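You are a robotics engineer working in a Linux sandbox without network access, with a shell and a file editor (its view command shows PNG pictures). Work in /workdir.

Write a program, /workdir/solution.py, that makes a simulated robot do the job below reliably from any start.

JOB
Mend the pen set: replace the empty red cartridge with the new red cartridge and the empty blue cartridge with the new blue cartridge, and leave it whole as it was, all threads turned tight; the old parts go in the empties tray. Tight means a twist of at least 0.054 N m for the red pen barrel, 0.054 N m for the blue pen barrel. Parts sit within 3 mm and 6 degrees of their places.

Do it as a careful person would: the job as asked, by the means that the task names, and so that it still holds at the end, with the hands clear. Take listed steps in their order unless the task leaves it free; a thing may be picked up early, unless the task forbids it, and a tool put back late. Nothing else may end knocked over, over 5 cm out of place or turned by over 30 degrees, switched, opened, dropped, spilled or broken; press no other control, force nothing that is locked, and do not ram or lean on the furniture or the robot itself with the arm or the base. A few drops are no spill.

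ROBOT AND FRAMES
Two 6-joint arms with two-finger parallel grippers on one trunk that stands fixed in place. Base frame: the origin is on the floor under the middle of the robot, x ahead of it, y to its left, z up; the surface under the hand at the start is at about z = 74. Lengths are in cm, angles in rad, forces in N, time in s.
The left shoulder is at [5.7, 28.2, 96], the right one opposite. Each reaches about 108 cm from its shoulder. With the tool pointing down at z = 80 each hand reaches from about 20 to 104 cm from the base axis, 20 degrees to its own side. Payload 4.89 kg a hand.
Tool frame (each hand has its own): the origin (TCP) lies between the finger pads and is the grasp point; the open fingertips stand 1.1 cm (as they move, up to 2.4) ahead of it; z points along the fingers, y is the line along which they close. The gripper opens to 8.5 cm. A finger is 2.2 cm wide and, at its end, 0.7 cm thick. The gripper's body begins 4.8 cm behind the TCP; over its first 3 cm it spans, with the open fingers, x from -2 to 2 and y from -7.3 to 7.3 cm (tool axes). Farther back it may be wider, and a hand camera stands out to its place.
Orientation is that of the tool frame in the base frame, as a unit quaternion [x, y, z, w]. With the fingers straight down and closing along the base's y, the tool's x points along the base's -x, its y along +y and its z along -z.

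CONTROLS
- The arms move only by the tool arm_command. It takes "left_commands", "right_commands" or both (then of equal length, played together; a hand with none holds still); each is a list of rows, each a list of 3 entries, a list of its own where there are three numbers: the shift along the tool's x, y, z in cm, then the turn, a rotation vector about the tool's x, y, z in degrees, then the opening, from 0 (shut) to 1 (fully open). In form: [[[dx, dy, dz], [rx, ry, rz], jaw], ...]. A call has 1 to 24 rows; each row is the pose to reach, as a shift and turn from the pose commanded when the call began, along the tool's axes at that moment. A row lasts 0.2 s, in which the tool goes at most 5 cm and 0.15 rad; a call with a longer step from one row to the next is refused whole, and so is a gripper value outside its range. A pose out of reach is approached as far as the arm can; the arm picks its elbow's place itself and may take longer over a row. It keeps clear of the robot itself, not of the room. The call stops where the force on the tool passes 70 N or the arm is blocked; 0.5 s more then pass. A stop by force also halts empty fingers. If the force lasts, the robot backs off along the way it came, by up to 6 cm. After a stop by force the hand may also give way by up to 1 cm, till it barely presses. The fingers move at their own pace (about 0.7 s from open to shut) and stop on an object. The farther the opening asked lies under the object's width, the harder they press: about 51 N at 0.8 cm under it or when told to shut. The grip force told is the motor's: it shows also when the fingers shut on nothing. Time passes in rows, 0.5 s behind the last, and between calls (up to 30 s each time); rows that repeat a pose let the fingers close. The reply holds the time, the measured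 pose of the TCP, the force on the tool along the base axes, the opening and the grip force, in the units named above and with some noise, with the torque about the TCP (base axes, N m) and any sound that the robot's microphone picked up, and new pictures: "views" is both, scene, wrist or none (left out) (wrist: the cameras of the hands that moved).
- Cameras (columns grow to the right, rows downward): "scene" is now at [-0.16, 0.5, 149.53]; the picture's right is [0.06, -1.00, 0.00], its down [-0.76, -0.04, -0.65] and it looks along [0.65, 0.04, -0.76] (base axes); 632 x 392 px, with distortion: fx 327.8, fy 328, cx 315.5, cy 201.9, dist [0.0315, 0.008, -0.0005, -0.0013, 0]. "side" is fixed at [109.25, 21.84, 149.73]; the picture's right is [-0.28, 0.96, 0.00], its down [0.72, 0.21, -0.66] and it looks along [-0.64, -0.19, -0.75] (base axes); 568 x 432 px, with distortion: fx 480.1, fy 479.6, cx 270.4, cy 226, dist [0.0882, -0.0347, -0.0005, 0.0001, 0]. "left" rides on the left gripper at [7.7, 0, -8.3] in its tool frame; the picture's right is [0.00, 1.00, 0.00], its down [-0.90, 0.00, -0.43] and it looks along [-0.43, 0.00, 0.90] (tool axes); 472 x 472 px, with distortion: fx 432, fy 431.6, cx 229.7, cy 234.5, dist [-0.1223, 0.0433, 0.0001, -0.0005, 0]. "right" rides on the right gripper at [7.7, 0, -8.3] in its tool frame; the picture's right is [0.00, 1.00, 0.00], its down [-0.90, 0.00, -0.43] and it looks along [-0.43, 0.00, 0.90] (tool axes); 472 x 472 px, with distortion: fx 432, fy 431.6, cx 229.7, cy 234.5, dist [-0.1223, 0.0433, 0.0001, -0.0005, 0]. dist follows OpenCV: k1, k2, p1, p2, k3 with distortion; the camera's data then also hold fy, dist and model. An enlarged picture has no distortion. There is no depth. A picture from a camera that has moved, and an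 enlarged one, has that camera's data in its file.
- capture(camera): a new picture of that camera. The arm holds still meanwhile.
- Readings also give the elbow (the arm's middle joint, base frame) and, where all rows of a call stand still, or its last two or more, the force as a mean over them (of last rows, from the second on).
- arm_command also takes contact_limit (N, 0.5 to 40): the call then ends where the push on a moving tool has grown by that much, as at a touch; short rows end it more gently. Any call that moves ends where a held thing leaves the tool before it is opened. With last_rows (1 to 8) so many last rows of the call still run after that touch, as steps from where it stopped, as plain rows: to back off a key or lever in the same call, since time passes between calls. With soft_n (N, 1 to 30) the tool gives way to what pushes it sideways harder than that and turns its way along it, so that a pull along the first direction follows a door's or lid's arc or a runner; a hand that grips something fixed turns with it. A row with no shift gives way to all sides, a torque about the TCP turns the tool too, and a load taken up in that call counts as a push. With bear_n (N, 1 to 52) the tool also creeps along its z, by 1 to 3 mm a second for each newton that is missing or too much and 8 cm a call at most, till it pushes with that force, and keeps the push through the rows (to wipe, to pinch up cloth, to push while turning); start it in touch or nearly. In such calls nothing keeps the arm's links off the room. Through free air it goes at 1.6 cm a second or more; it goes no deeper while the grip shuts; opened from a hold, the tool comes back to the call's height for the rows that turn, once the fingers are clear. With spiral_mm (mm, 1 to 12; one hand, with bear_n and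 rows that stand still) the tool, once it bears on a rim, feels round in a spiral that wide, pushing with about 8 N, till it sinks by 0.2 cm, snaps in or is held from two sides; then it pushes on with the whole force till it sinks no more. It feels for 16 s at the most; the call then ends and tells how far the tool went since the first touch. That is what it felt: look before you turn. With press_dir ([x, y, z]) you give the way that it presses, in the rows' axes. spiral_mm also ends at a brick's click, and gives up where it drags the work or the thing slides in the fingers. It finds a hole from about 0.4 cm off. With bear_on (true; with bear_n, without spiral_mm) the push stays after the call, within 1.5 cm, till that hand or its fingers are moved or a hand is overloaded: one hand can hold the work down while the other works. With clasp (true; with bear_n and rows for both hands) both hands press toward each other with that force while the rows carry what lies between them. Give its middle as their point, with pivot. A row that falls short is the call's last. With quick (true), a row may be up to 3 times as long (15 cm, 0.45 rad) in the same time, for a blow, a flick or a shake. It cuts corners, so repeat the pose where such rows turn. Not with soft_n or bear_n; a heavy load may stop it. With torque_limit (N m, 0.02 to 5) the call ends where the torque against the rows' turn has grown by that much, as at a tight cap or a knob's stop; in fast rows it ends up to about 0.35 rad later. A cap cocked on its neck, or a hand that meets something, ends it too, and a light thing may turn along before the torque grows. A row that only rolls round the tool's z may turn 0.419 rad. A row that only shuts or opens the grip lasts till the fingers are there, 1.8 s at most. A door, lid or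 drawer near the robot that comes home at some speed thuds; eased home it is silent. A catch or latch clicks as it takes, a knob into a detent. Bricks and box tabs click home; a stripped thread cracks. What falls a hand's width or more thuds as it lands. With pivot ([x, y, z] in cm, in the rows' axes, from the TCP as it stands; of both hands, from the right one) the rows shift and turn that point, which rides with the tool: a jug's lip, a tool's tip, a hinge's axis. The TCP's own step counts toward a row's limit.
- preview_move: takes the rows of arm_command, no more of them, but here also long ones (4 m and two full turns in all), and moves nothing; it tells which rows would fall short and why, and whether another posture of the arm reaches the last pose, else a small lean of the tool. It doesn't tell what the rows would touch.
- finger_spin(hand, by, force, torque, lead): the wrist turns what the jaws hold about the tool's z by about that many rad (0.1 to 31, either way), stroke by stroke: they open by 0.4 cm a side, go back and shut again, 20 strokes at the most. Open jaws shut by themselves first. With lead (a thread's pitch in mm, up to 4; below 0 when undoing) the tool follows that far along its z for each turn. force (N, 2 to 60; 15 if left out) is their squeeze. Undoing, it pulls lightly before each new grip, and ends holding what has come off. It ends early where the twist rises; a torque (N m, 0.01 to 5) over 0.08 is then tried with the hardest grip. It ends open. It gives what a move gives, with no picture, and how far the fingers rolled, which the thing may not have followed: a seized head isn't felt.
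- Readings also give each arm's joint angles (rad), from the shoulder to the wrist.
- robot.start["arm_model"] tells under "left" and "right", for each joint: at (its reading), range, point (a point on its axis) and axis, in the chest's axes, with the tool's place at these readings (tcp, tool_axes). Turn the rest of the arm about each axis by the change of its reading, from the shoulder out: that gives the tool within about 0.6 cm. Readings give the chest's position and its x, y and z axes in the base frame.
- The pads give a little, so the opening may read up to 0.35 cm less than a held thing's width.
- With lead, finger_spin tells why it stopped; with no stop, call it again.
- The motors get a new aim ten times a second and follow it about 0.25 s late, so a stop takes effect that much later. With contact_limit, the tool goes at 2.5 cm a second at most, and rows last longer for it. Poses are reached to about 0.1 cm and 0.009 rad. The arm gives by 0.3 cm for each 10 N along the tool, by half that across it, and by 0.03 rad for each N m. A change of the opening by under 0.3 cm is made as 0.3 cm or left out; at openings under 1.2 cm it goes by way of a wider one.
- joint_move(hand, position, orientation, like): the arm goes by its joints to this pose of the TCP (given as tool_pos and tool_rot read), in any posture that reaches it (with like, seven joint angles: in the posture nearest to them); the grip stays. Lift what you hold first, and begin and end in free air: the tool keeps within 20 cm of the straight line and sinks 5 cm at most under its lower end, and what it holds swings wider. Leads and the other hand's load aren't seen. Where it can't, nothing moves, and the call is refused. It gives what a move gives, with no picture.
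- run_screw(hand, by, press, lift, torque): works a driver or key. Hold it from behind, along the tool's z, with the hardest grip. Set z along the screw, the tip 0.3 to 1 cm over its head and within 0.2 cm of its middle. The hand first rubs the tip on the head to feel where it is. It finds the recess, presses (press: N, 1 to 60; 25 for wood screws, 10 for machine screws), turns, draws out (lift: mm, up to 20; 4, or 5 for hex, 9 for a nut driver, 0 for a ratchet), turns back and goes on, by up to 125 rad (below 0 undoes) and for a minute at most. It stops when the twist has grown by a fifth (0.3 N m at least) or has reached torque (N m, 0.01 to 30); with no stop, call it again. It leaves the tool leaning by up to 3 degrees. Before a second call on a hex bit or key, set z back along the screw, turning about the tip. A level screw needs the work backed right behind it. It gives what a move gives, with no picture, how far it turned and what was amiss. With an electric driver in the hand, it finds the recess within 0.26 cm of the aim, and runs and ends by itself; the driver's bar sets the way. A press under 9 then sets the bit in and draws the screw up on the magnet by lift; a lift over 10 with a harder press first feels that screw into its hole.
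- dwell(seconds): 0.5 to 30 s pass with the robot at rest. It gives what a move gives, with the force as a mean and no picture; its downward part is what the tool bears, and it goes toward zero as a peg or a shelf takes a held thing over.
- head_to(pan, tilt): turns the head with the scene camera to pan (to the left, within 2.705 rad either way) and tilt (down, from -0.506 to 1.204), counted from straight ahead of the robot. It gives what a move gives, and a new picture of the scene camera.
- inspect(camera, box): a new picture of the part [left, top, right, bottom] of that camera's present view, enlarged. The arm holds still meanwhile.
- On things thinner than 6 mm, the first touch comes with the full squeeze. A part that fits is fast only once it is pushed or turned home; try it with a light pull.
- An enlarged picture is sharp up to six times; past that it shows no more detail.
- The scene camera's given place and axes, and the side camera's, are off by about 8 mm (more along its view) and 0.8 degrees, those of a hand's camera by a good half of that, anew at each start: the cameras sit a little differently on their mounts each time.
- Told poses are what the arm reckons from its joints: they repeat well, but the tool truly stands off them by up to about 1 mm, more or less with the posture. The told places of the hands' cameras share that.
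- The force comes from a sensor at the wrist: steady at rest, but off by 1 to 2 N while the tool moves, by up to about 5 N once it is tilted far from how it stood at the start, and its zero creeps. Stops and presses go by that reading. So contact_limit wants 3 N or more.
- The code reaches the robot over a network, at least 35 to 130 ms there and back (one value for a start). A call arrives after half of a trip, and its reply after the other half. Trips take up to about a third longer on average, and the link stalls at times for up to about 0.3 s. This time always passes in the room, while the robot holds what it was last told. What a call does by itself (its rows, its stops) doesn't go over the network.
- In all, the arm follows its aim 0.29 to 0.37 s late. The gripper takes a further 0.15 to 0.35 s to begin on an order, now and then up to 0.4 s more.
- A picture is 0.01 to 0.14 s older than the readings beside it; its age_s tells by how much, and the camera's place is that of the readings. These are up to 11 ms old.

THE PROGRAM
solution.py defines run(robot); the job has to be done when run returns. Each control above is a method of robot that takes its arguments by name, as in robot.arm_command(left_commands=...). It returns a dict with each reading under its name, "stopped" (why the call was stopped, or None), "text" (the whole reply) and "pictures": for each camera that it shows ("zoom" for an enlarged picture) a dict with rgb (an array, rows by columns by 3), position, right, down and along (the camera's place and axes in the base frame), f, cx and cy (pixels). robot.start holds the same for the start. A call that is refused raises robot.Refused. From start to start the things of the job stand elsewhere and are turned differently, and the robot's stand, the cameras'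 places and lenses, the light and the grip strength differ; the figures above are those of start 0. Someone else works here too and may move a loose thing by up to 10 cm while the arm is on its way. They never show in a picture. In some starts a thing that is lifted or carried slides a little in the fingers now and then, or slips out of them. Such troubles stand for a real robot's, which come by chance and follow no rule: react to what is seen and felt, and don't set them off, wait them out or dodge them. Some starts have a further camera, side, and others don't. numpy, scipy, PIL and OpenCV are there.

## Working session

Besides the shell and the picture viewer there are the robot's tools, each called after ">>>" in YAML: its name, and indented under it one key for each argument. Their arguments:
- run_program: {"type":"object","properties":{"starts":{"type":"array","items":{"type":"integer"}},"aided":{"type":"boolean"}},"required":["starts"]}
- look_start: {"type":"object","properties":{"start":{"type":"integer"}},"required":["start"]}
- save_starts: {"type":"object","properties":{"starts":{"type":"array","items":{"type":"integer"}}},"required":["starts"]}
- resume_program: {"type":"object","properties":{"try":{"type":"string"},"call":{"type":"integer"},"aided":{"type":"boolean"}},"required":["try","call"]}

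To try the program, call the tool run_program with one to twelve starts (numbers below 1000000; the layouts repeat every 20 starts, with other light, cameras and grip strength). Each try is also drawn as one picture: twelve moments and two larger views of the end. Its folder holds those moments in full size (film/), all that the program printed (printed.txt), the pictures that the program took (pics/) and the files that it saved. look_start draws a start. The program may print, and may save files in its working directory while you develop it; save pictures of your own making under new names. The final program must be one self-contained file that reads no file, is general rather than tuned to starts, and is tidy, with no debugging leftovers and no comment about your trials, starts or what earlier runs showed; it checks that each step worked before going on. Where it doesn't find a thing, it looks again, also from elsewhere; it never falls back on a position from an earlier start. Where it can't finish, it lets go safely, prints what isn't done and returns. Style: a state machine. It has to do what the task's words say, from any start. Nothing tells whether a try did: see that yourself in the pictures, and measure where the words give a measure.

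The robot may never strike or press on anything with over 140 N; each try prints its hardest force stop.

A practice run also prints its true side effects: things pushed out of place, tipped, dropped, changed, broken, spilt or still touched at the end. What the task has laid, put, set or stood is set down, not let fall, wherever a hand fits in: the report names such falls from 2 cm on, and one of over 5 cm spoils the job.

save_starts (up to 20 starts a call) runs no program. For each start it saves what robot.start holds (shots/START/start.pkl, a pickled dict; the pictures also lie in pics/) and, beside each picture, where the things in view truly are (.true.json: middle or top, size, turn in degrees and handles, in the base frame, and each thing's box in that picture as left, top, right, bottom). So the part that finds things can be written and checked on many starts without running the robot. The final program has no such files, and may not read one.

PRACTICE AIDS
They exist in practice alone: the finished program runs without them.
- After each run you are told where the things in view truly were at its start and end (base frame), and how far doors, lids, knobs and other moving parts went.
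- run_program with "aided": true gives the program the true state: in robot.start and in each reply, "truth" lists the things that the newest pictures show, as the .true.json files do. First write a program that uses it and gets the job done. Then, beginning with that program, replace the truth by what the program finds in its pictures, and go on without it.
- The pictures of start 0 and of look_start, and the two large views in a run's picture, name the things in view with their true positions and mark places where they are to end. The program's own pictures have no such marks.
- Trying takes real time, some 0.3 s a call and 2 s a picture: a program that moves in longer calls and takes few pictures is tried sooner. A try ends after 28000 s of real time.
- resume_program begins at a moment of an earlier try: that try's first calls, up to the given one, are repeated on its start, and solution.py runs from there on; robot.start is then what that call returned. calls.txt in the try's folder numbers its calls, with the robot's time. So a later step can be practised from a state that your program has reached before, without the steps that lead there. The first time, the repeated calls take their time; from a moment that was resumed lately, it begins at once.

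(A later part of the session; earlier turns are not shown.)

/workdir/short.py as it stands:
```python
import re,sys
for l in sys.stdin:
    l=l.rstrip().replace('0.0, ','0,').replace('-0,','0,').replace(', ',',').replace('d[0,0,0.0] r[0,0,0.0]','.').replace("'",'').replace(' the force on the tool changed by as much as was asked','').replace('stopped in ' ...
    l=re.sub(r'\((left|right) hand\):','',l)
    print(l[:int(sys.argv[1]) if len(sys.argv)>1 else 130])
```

```bash
cd /workdir; awk '/== PULL empty blue/,/== TAKE new blue/' runs/037_start2014/log.txt | grep -vE 'capture|inspect' | awk '/DROP/{f=1} f' | grep -E '==|!!|FIND|CHOICE|DROP|LOC empties|w0\.[0-9]+/[345]|STOP' | python3 short.py 170 | head -60
```

```text
   DROP empty blue cartridge at row 0
  #404 t764 L n2 d[0,0,0] r[0,0,0]  -> [67.8,-8.21,90.1] F[0.1,0.43,-0.23] Tz0.0 w0.0/34
  #405 t766 R n5 d[0,1.22,-1.39] r[0,0,0.0]  -> [68.5,-12.43,79.31] F[-2.0,0.9,-1.0] Tz-0.13 w0.0/34
  #406 t768 R n4 d[0,0,-7.0] r[0,0,0.0]  -> [69.47,-16.82,84.71] F[-2.2,1.4,-0.9] Tz-0.13 w0.0/34
  #407 t771 R n12 d[33.52,-0.14,-31.71] r[40,-4.0,12.0]  -> [41.06,-44.02,108.77] F[-1.2,0.3,-0.4] Tz0.0 w0.0/33
!! Setback the empty blue cartridge slipped from the fingers
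== RECOVER empty blue cartridge (call 407,t 771,real 975)
  #408 t773 L n2 d[-0.02,0.01,-2.7] r[0,0,0.0]  -> [67.83,-8.23,92.76] F[-0.4,0.3,-0.3] Tz-0.01 w0.0/33
  #409 t777 L n16 d[56.64,-14.99,-16.37] r[0,0,-78.0]  -> [41.15,43.91,109.13] F[-0.1,-0.1,0.1] Tz0.01 w0.0/34
  #410 t778 L n1 d[0.15,0.09,0.33] r[0,0,-0.0]  -> [41.0,44.01,108.78] F[0.2,0.3,0.6] Tz0.02 w0.0/34
  #411 t781 R n12 d[-26.7,35.71,16.0] r[0,0,0.0]  -> [67.75,-8.27,92.85] F[-1.3,-0.2,-0.3] Tz0.02 w0.0/34
  #416 t788 R n2 .  -> [67.9,-8.25,84.36] F[-1.29,-0.02,0.3] Tz0.02 w0.0/34
   FIND empty blue cartridge reach 15.0 fit 1.73 mid [ 59.54 -16.07  75.16] slope 90 way 42 (2s) TRUE ([59.5,-16.1,75.2],90,431)
   LOC empties tray err [0.   0.02] yaw 0.3
   FIND empty blue cartridge reach 5.0 fit 1.91 mid [ 59.49 -16.07  75.16] slope 90 way 41 (1s) TRUE ([59.5,-16.1,75.2],90,452)
== DISCARD empty blue cartridge (call 457,t 849,real 1060)
   LOC empties tray err [1.61 0.03] yaw 1.0
  #463 t864 R n24 d[0,0,4.71] r[0,0,0.0] {contact_limit: 4.0} -> [55.19,-5.74,79.5] F[-1.0,0.1,1.3] Tz0.01 w3.81/42  STOP row 7 ; the commanded pose now l
!! Setback the empty blue cartridge met something on its way down
== DISCARD empty blue cartridge (call 463,t 864,real 1081)
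   LOC empties tray err [3.09 0.05] yaw 1.6
  #469 t878 R n24 d[0,0,4.68] r[0,0,0.0] {contact_limit: 4.0} -> [56.77,-5.71,79.51] F[-0.7,0.5,1.5] Tz0.01 w3.81/42  STOP row 20 ; the commanded pose now
   LOC empties tray err [1.53 0.01] yaw 0.1
== TAKE new blue cartridge (call 473,t 882,real 1104)
```

```bash
cd /workdir; grep -B4 -A14 'slid in the fingers' runs/037_start2004/log.txt | python3 short.py 170; grep -B3 -A7 'slid in the fingers' runs/037_start2019/log.txt | python3 short.py 170
```

```text
  #47 t106 L n3 .  -> [66.22,11.77,85.59] F[0.54,0.08,-0.33] Tz0.01 w1.52/52
   DROP red barrel at row 2
  #48 t108 L n5 d[0,0,-3.5] r[0,0,-0.0]  -> [66.18,11.77,89.05] F[-0.2,0.2,0.1] Tz0.0 w2.52/0
  #49 t110 L n2 d[0,0,0] r[0,0,0]  -> [66.18,11.76,89.06] F[0.36,-0.02,-0.01] Tz-0.02 w1.36/52
!! Setback the red barrel slid in the fingers
== SET_DOWN red barrel (call 49,t 110,real 148)
   CHOICE 0/180 open 2.5 at [75.1 18.6 80.1] yaw 0.00 lean [0. 0.]
  #50 t111 L n2 d[-0.02,-0.01,-4.51] r[0,0,0.0]  -> [66.22,11.8,93.75] F[0.9,-0.1,-0.1] Tz0.0 w1.36/52
  #51 t113 L n3 d[-8.9,6.86,0.02] r[0,0,-0.0]  -> [75.11,18.63,93.52] F[-0.2,-0.4,-0.1] Tz0.0 w1.36/52
  #52 t114 L n3 d[0,0,8.0] r[0,0,0.0]  -> [75.15,18.63,85.56] F[0.2,0.1,-0.1] Tz0.02 w1.36/51
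  #53 t118 L n24 d[0,0,4.68] r[0,0,0.0] {contact_limit: 4.0} -> [75.15,18.64,83.03] F[-0.1,0,0.4] Tz0.02 w1.36/52  STOP row 16 ; the commanded pose now l
  #54 t119 L n2 .  -> [75.15,18.64,83.03] F[-0.26,-0.11,0.2] Tz0.02 w2.52/0
  #55 t122 L n7 d[0.04,0.04,-9.77] r[0,0,0.0]  -> [75.11,18.68,92.81] F[0.2,0,-0.8] Tz0.0 w2.52/0
== RECOVER red barrel (call 55,t 122,real 167)
  #56 t124 L n2 .  -> [75.11,18.68,92.82] F[0.2,0.15,-0.7] Tz-0.01 w8.52/0
  #57 t125 L n4 d[8.05,-11.01,-0.01] r[0,0,0.0]  -> [67.06,7.68,92.82] F[0.4,-0.1,0.2] Tz0.0 w8.52/0
  #58 capture {camera: left}
   LOC pen stand err [-0.11  0.07] yaw -0.5
  #59 t127 L n6 d[-7.98,22.49,-0.0] r[0,0,-0.0]  -> [75.02,30.17,92.83] F[0,-0.3,0.1] Tz0.02 w8.52/0
   DROP blue barrel at row 3
  #299 t568 L n6 d[0,0,-3.5] r[0,0,-0.0]  -> [75.65,-12.65,89.19] F[0.51,0.4,-0.83] Tz0.0 w2.54/0
  #300 t569 L n2 d[0,0,0] r[0,0,0]  -> [75.64,-12.67,89.19] F[0.66,-0.34,-1.1] Tz-0.01 w1.36/40
!! Setback the blue barrel slid in the fingers
== SET_DOWN blue barrel (call 300,t 569,real 759)
   CHOICE 0/180 open 2.6 at [ 64.4 -15.   80.1] yaw 0.00 lean [0. 0.]
  #301 t571 L n2 d[-0.02,-0.03,-4.38] r[0,0,0.0]  -> [75.59,-12.68,93.56] F[0.7,0.4,-1.1] Tz0.0 w1.36/40
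  #302 t572 L n3 d[11.26,-2.31,-0.03] r[0,0,-0.0]  -> [64.34,-14.97,93.51] F[0.3,0.2,-0.6] Tz-0.02 w1.36/40
  #303 t574 L n3 d[0,0,8.0] r[0,0,-0.0]  -> [64.36,-14.99,85.5] F[0,0.4,-0.1] Tz0.0 w1.36/40
  #304 t577 L n24 d[0,0,4.68] r[0,0,-0.0] {contact_limit: 4.0} -> [64.4,-14.99,83.12] F[-0.1,0.4,1.4] Tz0.0 w1.36/40  STOP row 15 ; the commanded pose now l
  #305 t579 L n2 .  -> [64.4,-14.99,83.12] F[-0.33,0.39,0.39] Tz0.0 w2.54/0
```

```bash
cd /workdir && cat build.sh && wc -l src/*.py && cat src/a_head.py src/b_vision.py
```

```text
#!/bin/bash
# ./build.sh            -> final solution.py
# ./build.sh dev [hook] -> with logging harness (and a hook file)
cd /workdir
cat src/[a-z]_*.py > solution.py
if [ "$1" = dev ]; then echo "CFG = {}" >> solution.py; [ -n "$2" ] && cat "$2" >> solution.py; cat dev.py >> solution.py; fi
python3 -m py_compile solution.py && wc -l solution.py
  116 src/a_head.py
  307 src/b_vision.py
   60 src/c_parts.py
  272 src/d_arm.py
  132 src/e_bench.py
  167 src/f_find.py
  630 src/g_job.py
 1684 total
"""Mend a two-pen desk set: swap both ink cartridges and screw the barrels back on.

For each pen, red first, the barrel is unscrewed and stood on a peg of the rest, the
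empty cartridge is pulled while the other hand holds the stand down and is laid in the
tray, the new one is pushed home, and the barrel is screwed tight again.

Lengths are in cm, angles in rad, forces in N; positions are in the base frame.
"""
from collections import Counter
from contextlib import suppress
from copy import copy
from dataclasses import dataclass, replace
from enum import Enum, auto
from functools import lru_cache
from itertools import chain, product
from typing import NamedTuple

import cv2
import numpy as np
from scipy.ndimage import gaussian_filter1d
from scipy.optimize import least_squares
from scipy.spatial.transform import Rotation

# Heights.
TABLE = 74.0
MAT_TOP = TABLE + 0.8
STAND_TOP = MAT_TOP + 2.25
FLANGE_TOP = MAT_TOP + 2.55     # the gold ring round the foot of each pen
SOCKET_TOP = MAT_TOP + 5.0      # above it shows the coloured collar of a nib section
NECK_TOP = MAT_TOP + 6.5        # the threaded neck of a nib section
THREAD_START = MAT_TOP + 6.1    # a barrel's foot, resting loose on its thread
BARREL_SEAT = MAT_TOP + 5.8     # a barrel's foot, screwed home
CARTRIDGE_SEAT = MAT_TOP + 5.3  # a cartridge's nose, pushed home
HOLDER_TOP = MAT_TOP + 1.7
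HOLE_FLOOR = MAT_TOP + 0.4
REST_TOP = MAT_TOP + 0.8
PEG_TOP = MAT_TOP + 2.8
TRAY_FLOOR = MAT_TOP + 0.4
TRAY_RIM = MAT_TOP + 2.5
LEAFLET_TOP = MAT_TOP + 26.0
LOOKOUT = MAT_TOP + 18.0        # the TCP's height for a look at what lies below
HIGHEST_CARRY = MAT_TOP + 20.0  # the TCP's height as it takes a barrel over a pen

# Sizes; places on a block are counted along and across it from its middle.
PEN_OFFSET = 4.2
FLANGE_RADIUS = 1.385
FLANGE_THICKNESS = 0.2
COLLAR_RADIUS = 0.775
CARTRIDGE_RADIUS, CARTRIDGE_LENGTH = 0.365, 3.8
CARTRIDGE_PROFILE = ((0.0, 0.35, 0.75, CARTRIDGE_LENGTH), (0.26, 0.26, 0.365, 0.365))
BARREL_PROFILE = ((0.0, 4.0, 6.3, 7.25), (0.775, 0.775, 0.69, 0.45))
TRAY_WALL = 0.45
PEGS = ((-3.0, 0.0), (3.0, 0.0))
HOLES = tuple(product((-4.0, 0.0, 4.0), (-2.2, 2.2)))
LEAFLET_FOOT = 15.0             # the leaflet leans back from this far behind the mat's middle
LEAFLET_SLOPE = 1.9
TABLE_END = 48.0                # farther than this beside the mat's middle, furniture may stand
THREAD_LEAD = 0.1 / (2 * np.pi)

# The arms and hands.
ARM_LENGTH = 81.7               # upper arm and forearm together
ARM_OFFSET = 13.3               # the wrist stands this far beside their plane
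WRIST_LINK = 10.0
HAND_LENGTH = 24.2              # from the wrist to the TCP
EASY_STRETCH, MOST_STRETCH = 0.99, 1.03     # shares of the arm's length, at the highest carry
FULL_OPENING = 8.5
FINGERTIP = 2.4                 # shut fingertips stand this far ahead of the TCP
FINGER_HALF_WIDTH = 1.1
PLAY = 1.0                      # the fingers' opening beyond a part's width, in tight places
SAG, WORST_SAG = 0.8, 3.5       # room for a part that slides: as a rule, and once it seems to have
GIVE = 0.03                     # cm that the arm yields along the tool for each N
WRIST_SWING = 2.9               # the wrist's roll is used this far either way
WIGGLE = 0.6                    # a cartridge is twisted this far either way as it is pulled
ROLLING_STEP = 0.9              # a lying part is rolled this far at a time
MOST_TIP = 0.85                 # the hand leans this far at the most
GRASP_TIPS = (0.0, 0.25, -0.25, 0.5, -0.5, 0.8, -0.8)
YAWS = np.radians(sorted(range(-130, 131, 10), key=abs))
MOST_ROWS = 24

# Forces and twists (N m).
TOUCH = 4.0
HOLD_DOWN = 35.0
PULLS = np.arange(8.0, 22.0)    # on a cartridge, one after the other till it comes
SNUG_PUSH = 14.0
NIB_PUSH = 28.0
FIRMEST_PUSH = 57.0
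TIGHT = 0.1

MOST_STROKES = 8
MOST_TRIES = 10


class Setback(Exception):
    """A step did not work out; it may be tried again."""


def heading(angle):
    return np.array([np.cos(angle), np.sin(angle)])


def bearing(vector):
    return np.arctan2(vector[1], vector[0])


def wrapped(angle, period=2 * np.pi):
    return (angle + period / 2) % period - period / 2


def unit(vectors):
    return vectors / (np.linalg.norm(vectors, axis=-1, keepdims=True) + 1e-9)


def ramp(value, zero, one):
    return np.clip((value - zero) / (one - zero), 0.0, 1.0)


# ---------------------------------------------------------------- pictures

class View:
    """A picture with its camera; mount corrects the camera's told place and turn."""

    def __init__(self, picture, mount=np.zeros(6)):
        self.image = picture["rgb"].astype(np.float32)
        axes = np.array([picture["right"], picture["down"], picture["along"]], float).T
        self.told_axes = Rotation.from_matrix(axes).as_matrix()
        self.told_position = np.array(picture["position"], float)
        self.focal = np.array([picture["f"], picture.get("fy", picture["f"])])
        self.middle = np.array([picture["cx"], picture["cy"]])
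        self.distortion = np.array(picture.get("dist", np.zeros(5)), float)
        self.remount(mount)

    def remount(self, mount):
        self.position = self.told_position + self.told_axes @ mount[:3]
        self.axes = self.told_axes @ Rotation.from_rotvec(mount[3:]).as_matrix()

    def rays(self, points):
        """Directions to the points, in the camera's axes."""
        return (np.asarray(points, float) - self.position) @ self.axes

    def project(self, points):
        rays = self.rays(points)
        depth = np.maximum(rays[..., 2], 1e-3)
        x, y = rays[..., 0] / depth, rays[..., 1] / depth
        k1, k2, p1, p2, k3 = self.distortion
        r2 = np.minimum(x * x + y * y, 2.0)
        gain = 1 + r2 * (k1 + r2 * (k2 + r2 * k3))
        bent = np.stack([x * gain + 2 * p1 * x * y + p2 * (r2 + 2 * x * x),
                         y * gain + 2 * p2 * x * y + p1 * (r2 + 2 * y * y)], -1)
        return bent * self.focal + self.middle

    def sample(self, points, image=None):
        """The picture's values where a 2-D array of points shows; NaN outside it."""
        pixels = np.clip(self.project(points), -1e4, 1e4).astype(np.float32)
        return cv2.remap(self.image if image is None else image, pixels, None,
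                         cv2.INTER_LINEAR, borderValue=(np.nan,) * 4)


def at_height(xy, z):
    return np.concatenate([xy, np.broadcast_to(z, xy.shape[:-1])[..., None]], -1)


def square_grid(centre, half, step):
    offsets = step * np.arange(-round(half / step), round(half / step) + 1)
    return np.stack(np.meshgrid(offsets, offsets, indexing="ij"), -1) + centre


def teal(rgb):
    """How much a colour is the mat's, from 0 to 1."""
    r, g, b = np.moveaxis(rgb, -1, 0)
    return ramp((np.minimum(g, b) - r) / (g + 15), 0.15, 0.3) * ramp(b / (g + 5), 1.35, 1.2)


def warmth(rgb):
    return (rgb[..., 0] - rgb[..., 2]) / (rgb[..., 0] + rgb[..., 2] + 20)


def gold(rgb):
    return (rgb[..., :2].mean(-1) - rgb[..., 2]) / (rgb.mean(-1) + 20)


def tinted(rgb):
    """How far a colour is from grey, from 0 to 1."""
    return np.nan_to_num(ramp(np.ptp(rgb, axis=-1) / (rgb.mean(-1) + 15), 0.35, 0.7))


def ink(rgb, colour):
    """How purely red or blue a colour is; wood, gold and teal come out near 0."""
    r, g, b = np.moveaxis(rgb, -1, 0)
    if colour == "red":
        return (r - np.maximum(g, b) - 1.5 * np.maximum(g - b, 0)) / (r + 25)
    return (b - np.maximum(g, r) - 0.3 * np.maximum(g - r, 0)) / (b + 25)


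def strongest_edges(signal, margin):
    """For each row, the index of its steepest rise and the same to a fraction."""
    slope = gaussian_filter1d(np.nan_to_num(signal), 2.0, axis=1, order=1)
    index = margin + np.argmax(slope[:, margin:-margin], axis=1)
    before, peak, after = (slope[np.arange(len(slope)), index + k] for k in (-1, 0, 1))
    bend = np.minimum(before - 2 * peak + after, -1e-6)
    return index, index + np.clip(0.5 * (before - after) / bend, -1, 1)


def beside(samples, index, offsets):
    """The mean colour of each row at these offsets from its index."""
    return samples[np.arange(len(samples))[:, None], index[:, None] + offsets].mean(1)


# ---------------------------------------------------------------- blocks on the mat

@dataclass(eq=False)
class Block:
    """A flat, oblong thing; yaw is the heading of its long side."""
    name: str
    length: float
    width: float
    top: float
    wooden: bool = False
    on_mat: bool = True
    centre: np.ndarray = None
    yaw: float = np.pi / 2

    def put(self, centre, yaw):
        self.centre = np.array(centre, float)
        self.yaw += wrapped(yaw - self.yaw, np.pi)

    @property
    def axes(self):
        return np.array([heading(self.yaw), heading(self.yaw + np.pi / 2)])

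    def point(self, spot):
        return self.centre + np.asarray(spot, float) @ self.axes

    def spot(self, xy):
        return (xy - self.centre) @ self.axes.T

    def covers(self, xy, margin=0.0):
        half = np.array([self.length, self.width]) / 2 + margin
        return (np.abs(self.spot(xy)) <= half).all(-1)


def find_mat(view, mat):
    """Place the mat on the largest teal patch ahead of the robot, if it has its size."""
    step = 0.5
    grid = square_grid(np.array([70.0, 0.0]), 60.0, step)
    mask = (teal(np.nan_to_num(view.sample(at_height(grid, MAT_TOP)))) > 0.5) & (grid[..., 0] < 110)
    count, labels, stats, _ = cv2.connectedComponentsWithStats(mask.astype(np.uint8))
    if count < 2:
        return False
    patch = grid[labels == 1 + np.argmax(stats[1:, cv2.CC_STAT_AREA])]
    centre, sides, angle = cv2.minAreaRect(patch.astype(np.float32))
    if abs(max(sides) - mat.length) > 7 or abs(min(sides) - mat.width) > 7:
        return False
    mat.put(centre, np.radians(angle + (90 if sides[0] < sides[1] else 0)))
    return True


def match_block(view, block, around, reach, mat, others):
    """Place a block roughly: where its shape is filled with its tint and ringed by mat."""
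    step = 0.5
    grid = square_grid(around, reach + block.length / 2 + 3, step)
    rgb = view.sample(at_height(grid, (block.top + MAT_TOP) / 2))
    tint = ramp(warmth(rgb), 0.03, 0.12) if block.wooden else ramp(warmth(rgb), 0.24, 0.16)
    ground = np.nan_to_num(teal(rgb), nan=0.5).astype(np.float32)
    body = np.nan_to_num((1 - teal(rgb)) * tint, nan=0.5).astype(np.float32)
    taken = np.any([~mat.covers(grid)] + [other.covers(grid, 0.7) for other in others], 0)
    body[taken], ground[taken] = 0.0, 0.7
    cells = square_grid(np.zeros(2), block.length / 2 + 5, step)
    near = np.linalg.norm(grid - around, axis=-1) <= reach
    best = (1.4, None, None)
    for yaw in np.radians(np.arange(0, 180, 4)):
        shape = Block("", block.length, block.width, block.top, centre=np.zeros(2), yaw=yaw)
        inside = shape.covers(cells)
        ring = shape.covers(cells, 2.0) & ~shape.covers(cells, 0.5)
        score = near * sum(cv2.filter2D(image, -1, (kernel / kernel.sum()).astype(np.float32))
                           for image, kernel in ((body, inside), (ground, ring)))
        peak = np.unravel_index(np.argmax(score), score.shape)
        if score[peak] > best[0]:
            best = (score[peak], grid[peak], yaw)
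    if best[1] is not None:
        block.put(*best[1:])
    return best[1] is not None


def find_stand(view, stand, mat):
    """Place the stand roughly, by its pens; its yaw heads from the blue to the red one."""
    grid = square_grid(mat.centre, mat.length / 2, 0.5)
    grid = grid[None, mat.covers(grid, -2.5)]
    feet = []
    for colour in ("red", "blue"):
        column = np.mean([ramp(ink(np.nan_to_num(view.sample(at_height(grid, z))), colour), 0, 0.4)
                          for z in BARREL_SEAT + np.linspace(0.5, 7.0, 10)], 0)
        if column.max() < 0.4:
            return False
        feet.append(grid[column > 0.93 * column.max()].mean(0))
    if abs(np.linalg.norm(feet[0] - feet[1]) - 2 * PEN_OFFSET) > 2.5:
        return False
    stand.centre, stand.yaw = np.mean(feet, 0), bearing(feet[0] - feet[1])
    return True


def outline_edges(view, block, window):
    """Points along a block's outline, their normals, and how far out the teal begins or ends."""
    spots, normals = [], []
    half = np.array([block.length, block.width]) / 2
    for axis, sign in product((0, 1), (-1, 1)):
        for along in np.arange(0.9 - half[1 - axis], half[1 - axis] - 0.8, 0.25):
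            spots.append(np.roll([sign * half[axis], along], axis))
            normals.append(np.roll([sign, 0], axis))
    points, normals = block.point(spots), np.array(normals) @ block.axes
    side_shows = ((view.position[:2] - points) * normals).sum(1) > 0
    floor, outward = (MAT_TOP, 1) if block.on_mat else (TABLE, -1)
    height = np.where(side_shows, floor, block.top)
    step, margin = 0.03, 10
    offsets = step * np.arange(-round(window / step) - margin, round(window / step) + margin + 1)
    lines = points[:, None] + offsets[:, None] * normals[:, None]
    rgb = view.sample(at_height(lines, height[:, None]))
    index, fine = strongest_edges(outward * (teal(rgb) + (rgb @ [-2, 1, 1]) / 200), margin)
    gap = outward * np.arange(5, margin)
    found = (np.isfinite(rgb).all((1, 2)) & (teal(beside(rgb, index, gap)) > 0.7)
             & (teal(beside(rgb, index, -gap)) < 0.5))
    return points[found], normals[found], offsets[0] + step * fine[found]


def fit_outline(view, block):
    """Refine a block's place by three of its sides, or the mat's by one; False if unseen."""
    trial = replace(block)
    for window in (1.5, 0.8, 0.4):
        points, normals, offsets = outline_edges(view, trial, window)
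        if len(points) < 25:
            return False
        arms = points - trial.centre
        effect = np.c_[normals, arms[:, 0] * normals[:, 1] - arms[:, 1] * normals[:, 0],
                       np.ones(len(points))]
        fit = least_squares(lambda x: np.r_[effect @ x - offsets, x * (0.02, 0.02, 0.5, 1.5)],
                            np.zeros(4), loss="cauchy", f_scale=window / 5)
        trial.put(trial.centre + fit.x[:2], trial.yaw + fit.x[2])
    close = np.abs(fit.fun[:-4]) < 0.15
    sides = np.round(normals[close] @ trial.axes.T)
    seen = [np.sum(sides[:, axis] == sign) >= 5 for axis, sign in product((0, 1), (-1, 1))]
    if sum(seen) < (3 if block.on_mat else 1) or abs(fit.x[3]) > 0.4:
        return False
    block.put(trial.centre, trial.yaw)
    return True


# ---------------------------------------------------------------- the pens' flanges

def flange_edges(view, centre, window):
    """Rays, in the camera's axes, to where a flange's gold meets the marble."""
    step, margin = 0.02, 10
    count = round(window / step) + margin
    radii = FLANGE_RADIUS + step * np.arange(-count, count + 1)
    spokes = heading(np.linspace(0, 2 * np.pi, 90, endpoint=False)).T
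    rgb = view.sample(at_height(centre + radii[:, None] * spokes[:, None], FLANGE_TOP))
    index, fine = strongest_edges(rgb @ [-0.5, -0.5, 1], margin)
    inner, outer = beside(rgb, index, np.arange(-8, -4)), beside(rgb, index, np.arange(5, 10))
    found = (np.isfinite(rgb).all((1, 2)) & (gold(inner) > gold(outer) + 0.12)
             & (inner[:, 1] > 0.55 * inner[:, 0]) & (np.abs(gold(outer)) < 0.33)
             & (outer[:, 0] < 1.25 * outer[:, 1]) & (outer.mean(1) > 50))
    edges = centre + (radii[0] + step * fine)[:, None] * spokes
    return view.rays(at_height(edges[found], FLANGE_TOP))


def flange_misses(view, rays, centre):
    """By how much each ray passes outside a flange that stands at centre."""
    directions = rays @ view.axes.T
    slopes, start = directions[:, :2] / directions[:, 2:], view.position[:2] - centre
    nearest = -(slopes @ start) / np.maximum((slopes ** 2).sum(1), 1e-9)
    top = FLANGE_TOP - view.position[2]
    drop = np.clip(nearest, top - FLANGE_THICKNESS, top)
    return np.linalg.norm(start + slopes * drop[:, None], axis=1) - FLANGE_RADIUS


def fit_flange(view, centre):
    """The middle of the flange near centre and the rays to its edge, or None."""
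    for window in (0.35, 0.25, 0.15):
        rays = flange_edges(view, centre, window)
        if len(rays) < 25:
            return None
        fit = least_squares(lambda xy: flange_misses(view, rays, xy), centre,
                            loss="cauchy", f_scale=window / 6)
        centre = fit.x
    return (centre, rays) if np.sum(np.abs(fit.fun) < 0.05) >= 25 else None


def fit_stand(view, stand, socket):
    """Refine the stand's place by its outline, then the pen at socket by its flange."""
    outlined = fit_outline(view, stand)
    near, far = fit_flange(view, stand.point(socket)), fit_flange(view, stand.point(-socket))
    if near and far and abs(np.linalg.norm(near[0] - far[0]) - 2 * PEN_OFFSET) < 0.2:
        stand.put(stand.centre, bearing(near[0] - far[0]))
    elif not (outlined and near and np.linalg.norm(near[0] - stand.point(socket)) < 0.35):
        return outlined
    stand.put(near[0] - socket @ stand.axes, stand.yaw)
    return True


def solve_mount(sightings):
    """A hand camera's mounting error from (view, side, middle, rays) of both flanges."""
    middles = [np.mean([middle for _, s, middle, _ in sightings if s == side], 0)
               for side in (1, -1)]

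    def misses(x):
        parts = []
        for view, side, _, rays in sightings:
            view.remount(x[:6])
            parts.append(flange_misses(view, rays, x[6:8] if side > 0 else x[8:10]))
        return np.concatenate(parts)

    def priors(x):
        spacing = np.linalg.norm(x[6:8] - x[8:10]) - 2 * PEN_OFFSET
        return np.r_[x[:3] / (0.4, 0.4, 0.8), x[3:6] / 0.008, spacing / 0.005]

    x = np.r_[np.zeros(6), middles[0], middles[1]]
    weights = 1.0
    for _ in range(4):
        x = least_squares(lambda x: np.r_[misses(x) * weights / 0.08, priors(x)], x,
                          x_scale="jac", max_nfev=8).x
        errors = np.abs(misses(x))
        weights = 1 / np.hypot(1, errors / max(0.03, 3 * np.median(errors)))
    return x[:6], np.median(errors)
```

```bash
cd /workdir && cat src/c_parts.py src/d_arm.py
```

```text
# ---------------------------------------------------------------- loose parts

class Place(Enum):
    SEATED = auto()     # screwed or pushed home on its pen
    PERCHED = auto()    # on its pen, but not fast
    STORED = auto()     # upright in the holder, on the rest or on the mat
    HELD = auto()
    FETCHED = auto()    # held, but to be gripped anew before it can be used
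    LOOSE = auto()      # somewhere near its last known place
    DISCARDED = auto()


class Part:
    """A barrel or a cartridge. Counted from its foot, profile gives distances and the radii
    there, coloured the stretch that has the ink's colour, and hang the TCP in an upright grip;
    perch is the height of its foot when it sits loose on its pen."""

    def __init__(self, name, pen, profile, coloured, hang, perch):
        self.name, self.pen = name, pen
        self.profile, self.coloured, self.hang, self.perch = profile, coloured, hang, perch
        self.length, self.radius = map(max, profile)
        self.opening = 2 * self.radius + 1.3    # fingers this far apart go round it freely
        self.place = self.base = self.spot = self.foot = self.last_seen = None

    def put(self, place, base=None, spot=None, foot=None):
        self.place, self.base, self.spot, self.foot = place, base, spot, foot

    def lose(self, xy):
        self.put(Place.LOOSE)
        self.last_seen = xy

    @property
    def xy(self):
        return self.base.point(self.spot)


class Pen:
    """One pen and the parts that belong to it; socket is its place on the stand."""

    def __init__(self, colour, side, stand, holder):
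        self.colour, self.socket = colour, np.array([side * PEN_OFFSET, 0.0])
        self.barrel = Part(f"{colour} barrel", self, BARREL_PROFILE, (0.5, 7.1), 4.4, THREAD_START)
        self.empty, self.new = (
            Part(f"{kind} {colour} cartridge", self, CARTRIDGE_PROFILE, coloured, 4.0,
                 CARTRIDGE_SEAT + 0.2)
            for kind, coloured in (("empty", (1.1, 1.3)), ("new", (0.1, 3.7))))
        self.barrel.put(Place.SEATED, stand, self.socket, BARREL_SEAT)
        self.empty.put(Place.SEATED, stand, self.socket, CARTRIDGE_SEAT)
        self.new.put(Place.STORED, holder, None, HOLE_FLOOR)
        self.turned = 0.0                   # how far the barrel has been screwed back on


def inked(view, colour, xy, radius, low, high):
    """How strongly a colour shows where an upright round thing would be, between two heights."""
    ring = np.vstack([np.zeros(2), radius * heading(np.arange(6) * np.pi / 3).T])
    heights = np.linspace(low, high, 10)
    rgb = view.sample(at_height(np.tile(xy + ring, (len(heights), 1, 1)), heights[:, None]))
    return np.percentile(ink(np.nan_to_num(rgb), colour), 80)


# ---------------------------------------------------------------- arms

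@dataclass(eq=False)
class Pose:
    """A hand's pose. At yaw 0 its camera is on the robot's side; lean points the way
    that the wrist leans out from above the fingers and is as long as that angle."""
    xy: np.ndarray
    z: float
    yaw: float = 0.0
    lean: np.ndarray = (0.0, 0.0)

    @property
    def position(self):
        return np.r_[self.xy, self.z]

    @property
    def rotation(self):
        return (Rotation.from_rotvec([-self.lean[1], self.lean[0], 0.0])
                * Rotation.from_rotvec([0.0, 0.0, self.yaw]) * Rotation.from_quat([0, 1, 0, 0]))

    def at(self, z):
        return replace(self, z=z)

    def shifted(self, shift):
        return replace(self, xy=self.xy + shift[:2], z=self.z + shift[2])

    def backed(self, distance):
        """Drawn back along the fingers."""
        return self.shifted(self.rotation.apply([0.0, 0.0, -distance]))

    def gap(self, other):
        """How far another pose is off, a turn counted at 10 cm from the TCP."""
        return np.linalg.norm(np.r_[other.position - self.position, 10 * (other.yaw - self.yaw),
                                    10 * np.subtract(other.lean, self.lean)])

    def path_to(self, goal, stride, swing):
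        """Poses that lead to the goal in steps of at most stride cm and swing rad."""
        first, last = (np.r_[pose.position, pose.yaw, pose.lean] for pose in (self, goal))
        way = last - first
        steps = max(np.linalg.norm(way[:3]) / stride, (abs(way[3]) + np.hypot(*way[4:])) / swing)
        stops = np.linspace(first, last, int(steps) + 2)[1:]
        return [Pose(stop[:2], stop[2], stop[3], stop[4:]) for stop in stops]


def tipped(xy, z, yaw, tip):
    """A pose that is tipped about the fingers' closing line, the camera rising."""
    return Pose(xy, z, yaw, tip * heading(yaw))


def fingertip(width):
    """How far the fingertips stand ahead of the TCP at this opening."""
    return np.interp(width, (0.0, 2.5, 4.8, 7.3, FULL_OPENING), (FINGERTIP, 2.35, 2.1, 1.5, 1.1))


@lru_cache
def hand_shape(width):
    """Points that fill a hand at this opening, in the tool's axes."""
    half, knuckle = width / 2, 6.3 + 0.13 * width
    z = np.r_[-30:-12:2.0, -12:-2.5:1.0, -2.0, -1.4, -0.6, 0.2, 1.0, 1.7, FINGERTIP][:, None, None]
    outer = np.interp(z, (-20, -16, -10, -7, -6, -2, -1.4, 1.7, FINGERTIP),
                      np.r_[5.5, 4.2, 4.2, knuckle, knuckle, half + np.r_[3.3, 1.25, 1.25, 0.7]])
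    inner = np.where(z > -4.8, half, 0.0)
    x = np.linspace(-1, 1, 7) * np.interp(z, (-20, -16, -10, -8, -4.8, -1.4),
                                          (5.5, 3.8, 3.8, 2.0, 2.0, FINGER_HALF_WIDTH))
    y = inner + (outer - inner) * np.linspace(0, 1, 6)[:, None]
    side = np.stack(np.broadcast_arrays(x, y, np.minimum(z, fingertip(width))), -1).reshape(-1, 3)
    camera = list(product(np.linspace(-5.4, 9.8, 16), (-1.4, 0, 1.4), (-11.6, -8.2)))
    return np.vstack([side, side * (1, -1, 1), camera])


class Arm:
    """One arm with its hand, its camera and the part that it holds."""

    def __init__(self, robot, name, readings):
        self.robot, self.name, self.readings = robot, name, readings
        self.side = 1 if name == "left" else -1
        model = robot.start["arm_model"][name]
        self.root = readings["chest position"] + np.dot(model["point"][0], readings["chest axes"])
        self.roll_sign = np.sign(model["axis"][6][2])
        self.aim = self.pose        # the pose last commanded
        self.mount = None
        self.opening = FULL_OPENING
        self.load = None
        self.ends = None            # the held part's foot and top, in the tool's axes
        self.span = None            # how wide it is between the fingers
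        self.sag = None             # how much lower it may hang

    def reading(self, key):
        return np.array(self.readings[f"{self.name}_{key}"], float)

    @property
    def twist(self):
        """The wrist's roll from the middle of its range, counted like yaw."""
        return self.roll_sign * self.reading("joint angles")[6]

    @property
    def pose(self):
        return self.as_pose(self.reading("tool_pos"), Rotation.from_quat(self.reading("tool_rot")))

    def as_pose(self, position, rotation):
        up = rotation.apply([0.0, 0.0, -1.0])
        lean = up[:2] / np.sinc(np.arccos(min(up[2], 1.0)) / np.pi)
        yaw = -(Pose(position[:2], position[2], 0.0, lean).rotation.inv() * rotation).as_rotvec()[2]
        return Pose(position[:2], position[2], self.twist + wrapped(yaw - self.twist), lean)

    def shape(self, sagging=True):
        """Points that fill the hand and what it holds, in the tool's axes."""
        if self.load is None:
            return hand_shape(self.opening)
        spokes = self.load.radius * np.vstack([np.eye(3), -np.eye(3)])
        spine = np.linspace(*self.ends, 6) + (0.0, 0.0, sagging * self.sag)
        return np.vstack([hand_shape(round(self.span, 1)), *(spokes + point for point in spine)])

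    def load_axis(self, yaw, tip):
        """The way from the held part's foot to its top, with the hand so turned and tipped."""
        return tipped(np.zeros(2), 0.0, yaw, tip).rotation.apply(unit(self.ends[1] - self.ends[0]))

    def resting(self, xy, floor, yaw, tip):
        """The tipped pose that has the held part over xy, and it or the fingers near the floor."""
        pose = tipped(xy, floor + 0.1, yaw, tip)
        return pose.shifted(-np.r_[pose.rotation.apply(self.ends)[:, :2].mean(0),
                                   pose.rotation.apply(self.shape(sagging=False))[:, 2].min()])

    def posture(self, pose):
        """The share of its length that the arm needs for a pose, and the wrist's roll there."""
        up = pose.rotation.apply([0.0, 0.0, -1.0])
        wrist = pose.position + HAND_LENGTH * up - self.root
        swing = bearing(wrist) + self.side * np.arcsin(ARM_OFFSET / np.hypot(*wrist[:2]))
        plane = np.array([np.r_[heading(swing), 0.0], [0.0, 0.0, 1.0]])
        link = heading(bearing(plane @ up) - np.pi / 2) @ plane
        roll = bearing(-pose.rotation.inv().apply(link))
        return (np.linalg.norm(plane @ (wrist - WRIST_LINK * link)) / ARM_LENGTH,
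                pose.yaw - swing + wrapped(roll - pose.yaw + swing))

    def stretch(self, xy):
        return self.posture(Pose(xy, HIGHEST_CARRY))[0]

    def reaches(self, pose, limit=EASY_STRETCH):
        """Whether the hand can take this pose and rise from it."""
        stretch, roll = self.posture(pose.at(HIGHEST_CARRY))
        return stretch < limit and abs(roll) < WRIST_SWING

    def unwound(self, pose):
        """The same pose, with the yaw that keeps the wrist's roll within half a turn."""
        roll = self.posture(pose)[1]
        return replace(pose, yaw=pose.yaw - roll + wrapped(roll))

    def lookout(self, xy, yaw, rise, slant):
        """A pose that points the hand at a place, leaning toward the shoulder: by slant, or
        more if the place is far."""
        for angle in np.arange(slant, 0.7, 0.1):
            lean = angle * heading(bearing(self.root[:2] - xy))
            pose = Pose(xy, STAND_TOP, yaw, lean).backed(LOOKOUT - STAND_TOP + rise)
            if self.posture(pose)[0] < 0.96:
                break
        return pose

    def send(self, rows, **options):
        """Play rows of (shift, turn), and see that the held part is still there."""
        start, (shift, turn) = self.aim, rows[-1]
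        commands = [[np.asarray(row[0], float).tolist(), np.degrees(row[1]).tolist(),
                     self.opening / FULL_OPENING] for row in rows]
        reply = self.robot.arm_command(**{f"{self.name}_commands": commands}, **options)
        self.readings.update(reply)
        if reply["stopped"] or "bear_n" in options:
            self.aim = self.pose
        else:
            self.aim = self.as_pose(start.position + start.rotation.apply(shift),
                                    start.rotation * Rotation.from_rotvec(turn))
        if self.load is not None:
            self.check_load(start.xy)
        return reply

    def check_load(self, came_from):
        part, width, back = self.load, self.reading("grip_width"), came_from - self.pose.xy
        if width < 0.4 * part.radius:
            self.load = None
            part.lose(self.pose.xy + unit(back) * min(3.0, np.linalg.norm(back)))
            raise Setback(f"the {part.name} slipped from the fingers")
        if width < self.span - 0.08 and self.sag < WORST_SAG:
            self.doubt_grip()
            raise Setback(f"the {part.name} slid in the fingers")

    def doubt_grip(self):
        """Allow for the held part having slid; if it is to be fitted, it needs a new grip."""
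        self.sag = WORST_SAG
        if self.load is not None and self.load is not self.load.pen.empty:
            self.load.put(Place.FETCHED)

    def stay(self, rows=3, **options):
        return self.send([(np.zeros(3), np.zeros(3))] * rows, **options)

    def force(self):
        """The steady upward force on the tool."""
        self.stay()
        return self.reading("mean force")[2]

    def follow(self, goal, stride=4.0, **options):
        """Go straight to a pose; False if the robot stopped on the way."""
        path = self.aim.path_to(goal, stride, 0.12)
        for first in range(0, len(path), MOST_ROWS):
            origin, back = self.aim.position, self.aim.rotation.inv()
            rows = [(back.apply(pose.position - origin), (back * pose.rotation).as_rotvec())
                    for pose in path[first:first + MOST_ROWS]]
            if self.send(rows, **options)["stopped"]:
                return False
        return True

    def move(self, goal, stride=4.0):
        """Go straight to a pose through free air."""
        for attempt in range(3):
            if self.aim.gap(self.pose) > 0.25:
                self.aim = self.pose
            if self.aim.gap(goal) < 0.01:
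                return
            if attempt == 2 or not self.follow(goal, stride):
                self.doubt_grip()
                raise Setback(f"the {self.name} hand did not get where it should")

    def feel(self, goal, stride=0.2):
        """Creep to a pose; True if the hand met something first."""
        return not self.follow(goal, stride, contact_limit=TOUCH)

    def roll(self, angle, lead=0.0, swing=0.4, **options):
        """Turn clockwise about the fingers, advancing by lead per rad; False if stopped."""
        steps = int(abs(angle) / swing) + 1
        for first in range(0, steps, MOST_ROWS):
            turns = angle / steps * np.arange(1, min(MOST_ROWS, steps - first) + 1)
            if self.send([((0, 0, lead * t), (0, 0, t)) for t in turns], **options)["stopped"]:
                return False
        return True

    def wiggle(self, rise):
        """Draw back a little and twist to and fro; gives the steady upward force after that."""
        turns = WIGGLE * np.array([0, 0.5, 1, 1, 0.5, 0, -0.5, -1, -1, -0.5, 0, 0, 0, 0])
        self.send([((0.0, 0.0, -rise), (0.0, 0.0, turn)) for turn in turns])
        return self.reading("mean force")[2]

    def open(self, opening):
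        """Set the fingers' opening, letting go of what they hold."""
        self.load = None
        if opening != self.opening:
            self.opening = opening
            self.stay(2)

    def grip(self, span, gently=False):
        """Shut the fingers; True if they stop on something about that wide."""
        self.open(span - 0.35 if gently else 0.0)
        self.span = float(self.reading("grip_width"))
        return self.reading("finger_force") > 8.0 and abs(self.span - span) < 0.3

    def hold(self, part, ends=None):
        """Note that the gripped part is carried from now on: upright, or with its ends there."""
        self.load, self.sag = part, SAG
        if ends is None:
            self.ends = np.outer([part.hang, part.hang - part.length], [0.0, 0.0, 1.0])
        else:
            self.ends = self.pose.rotation.inv().apply(ends - self.pose.position)
        part.put(Place.HELD)

    def look(self):
        picture = self.robot.capture(camera=self.name)["pictures"][self.name]
        return View(picture) if self.mount is None else View(picture, self.mount)

    def enlarge(self, view, point, reach):
        """An enlarged picture of what lies within reach of a point in the present view."""
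        half, size = reach * view.focal / view.rays(point)[2], np.array(view.image.shape[1::-1])
        middle = np.clip(view.project(point), half, size - half)
        box = np.r_[middle - half, middle + half].astype(int).tolist()
        return View(self.robot.inspect(camera=self.name, box=box)["pictures"]["zoom"], self.mount)
```

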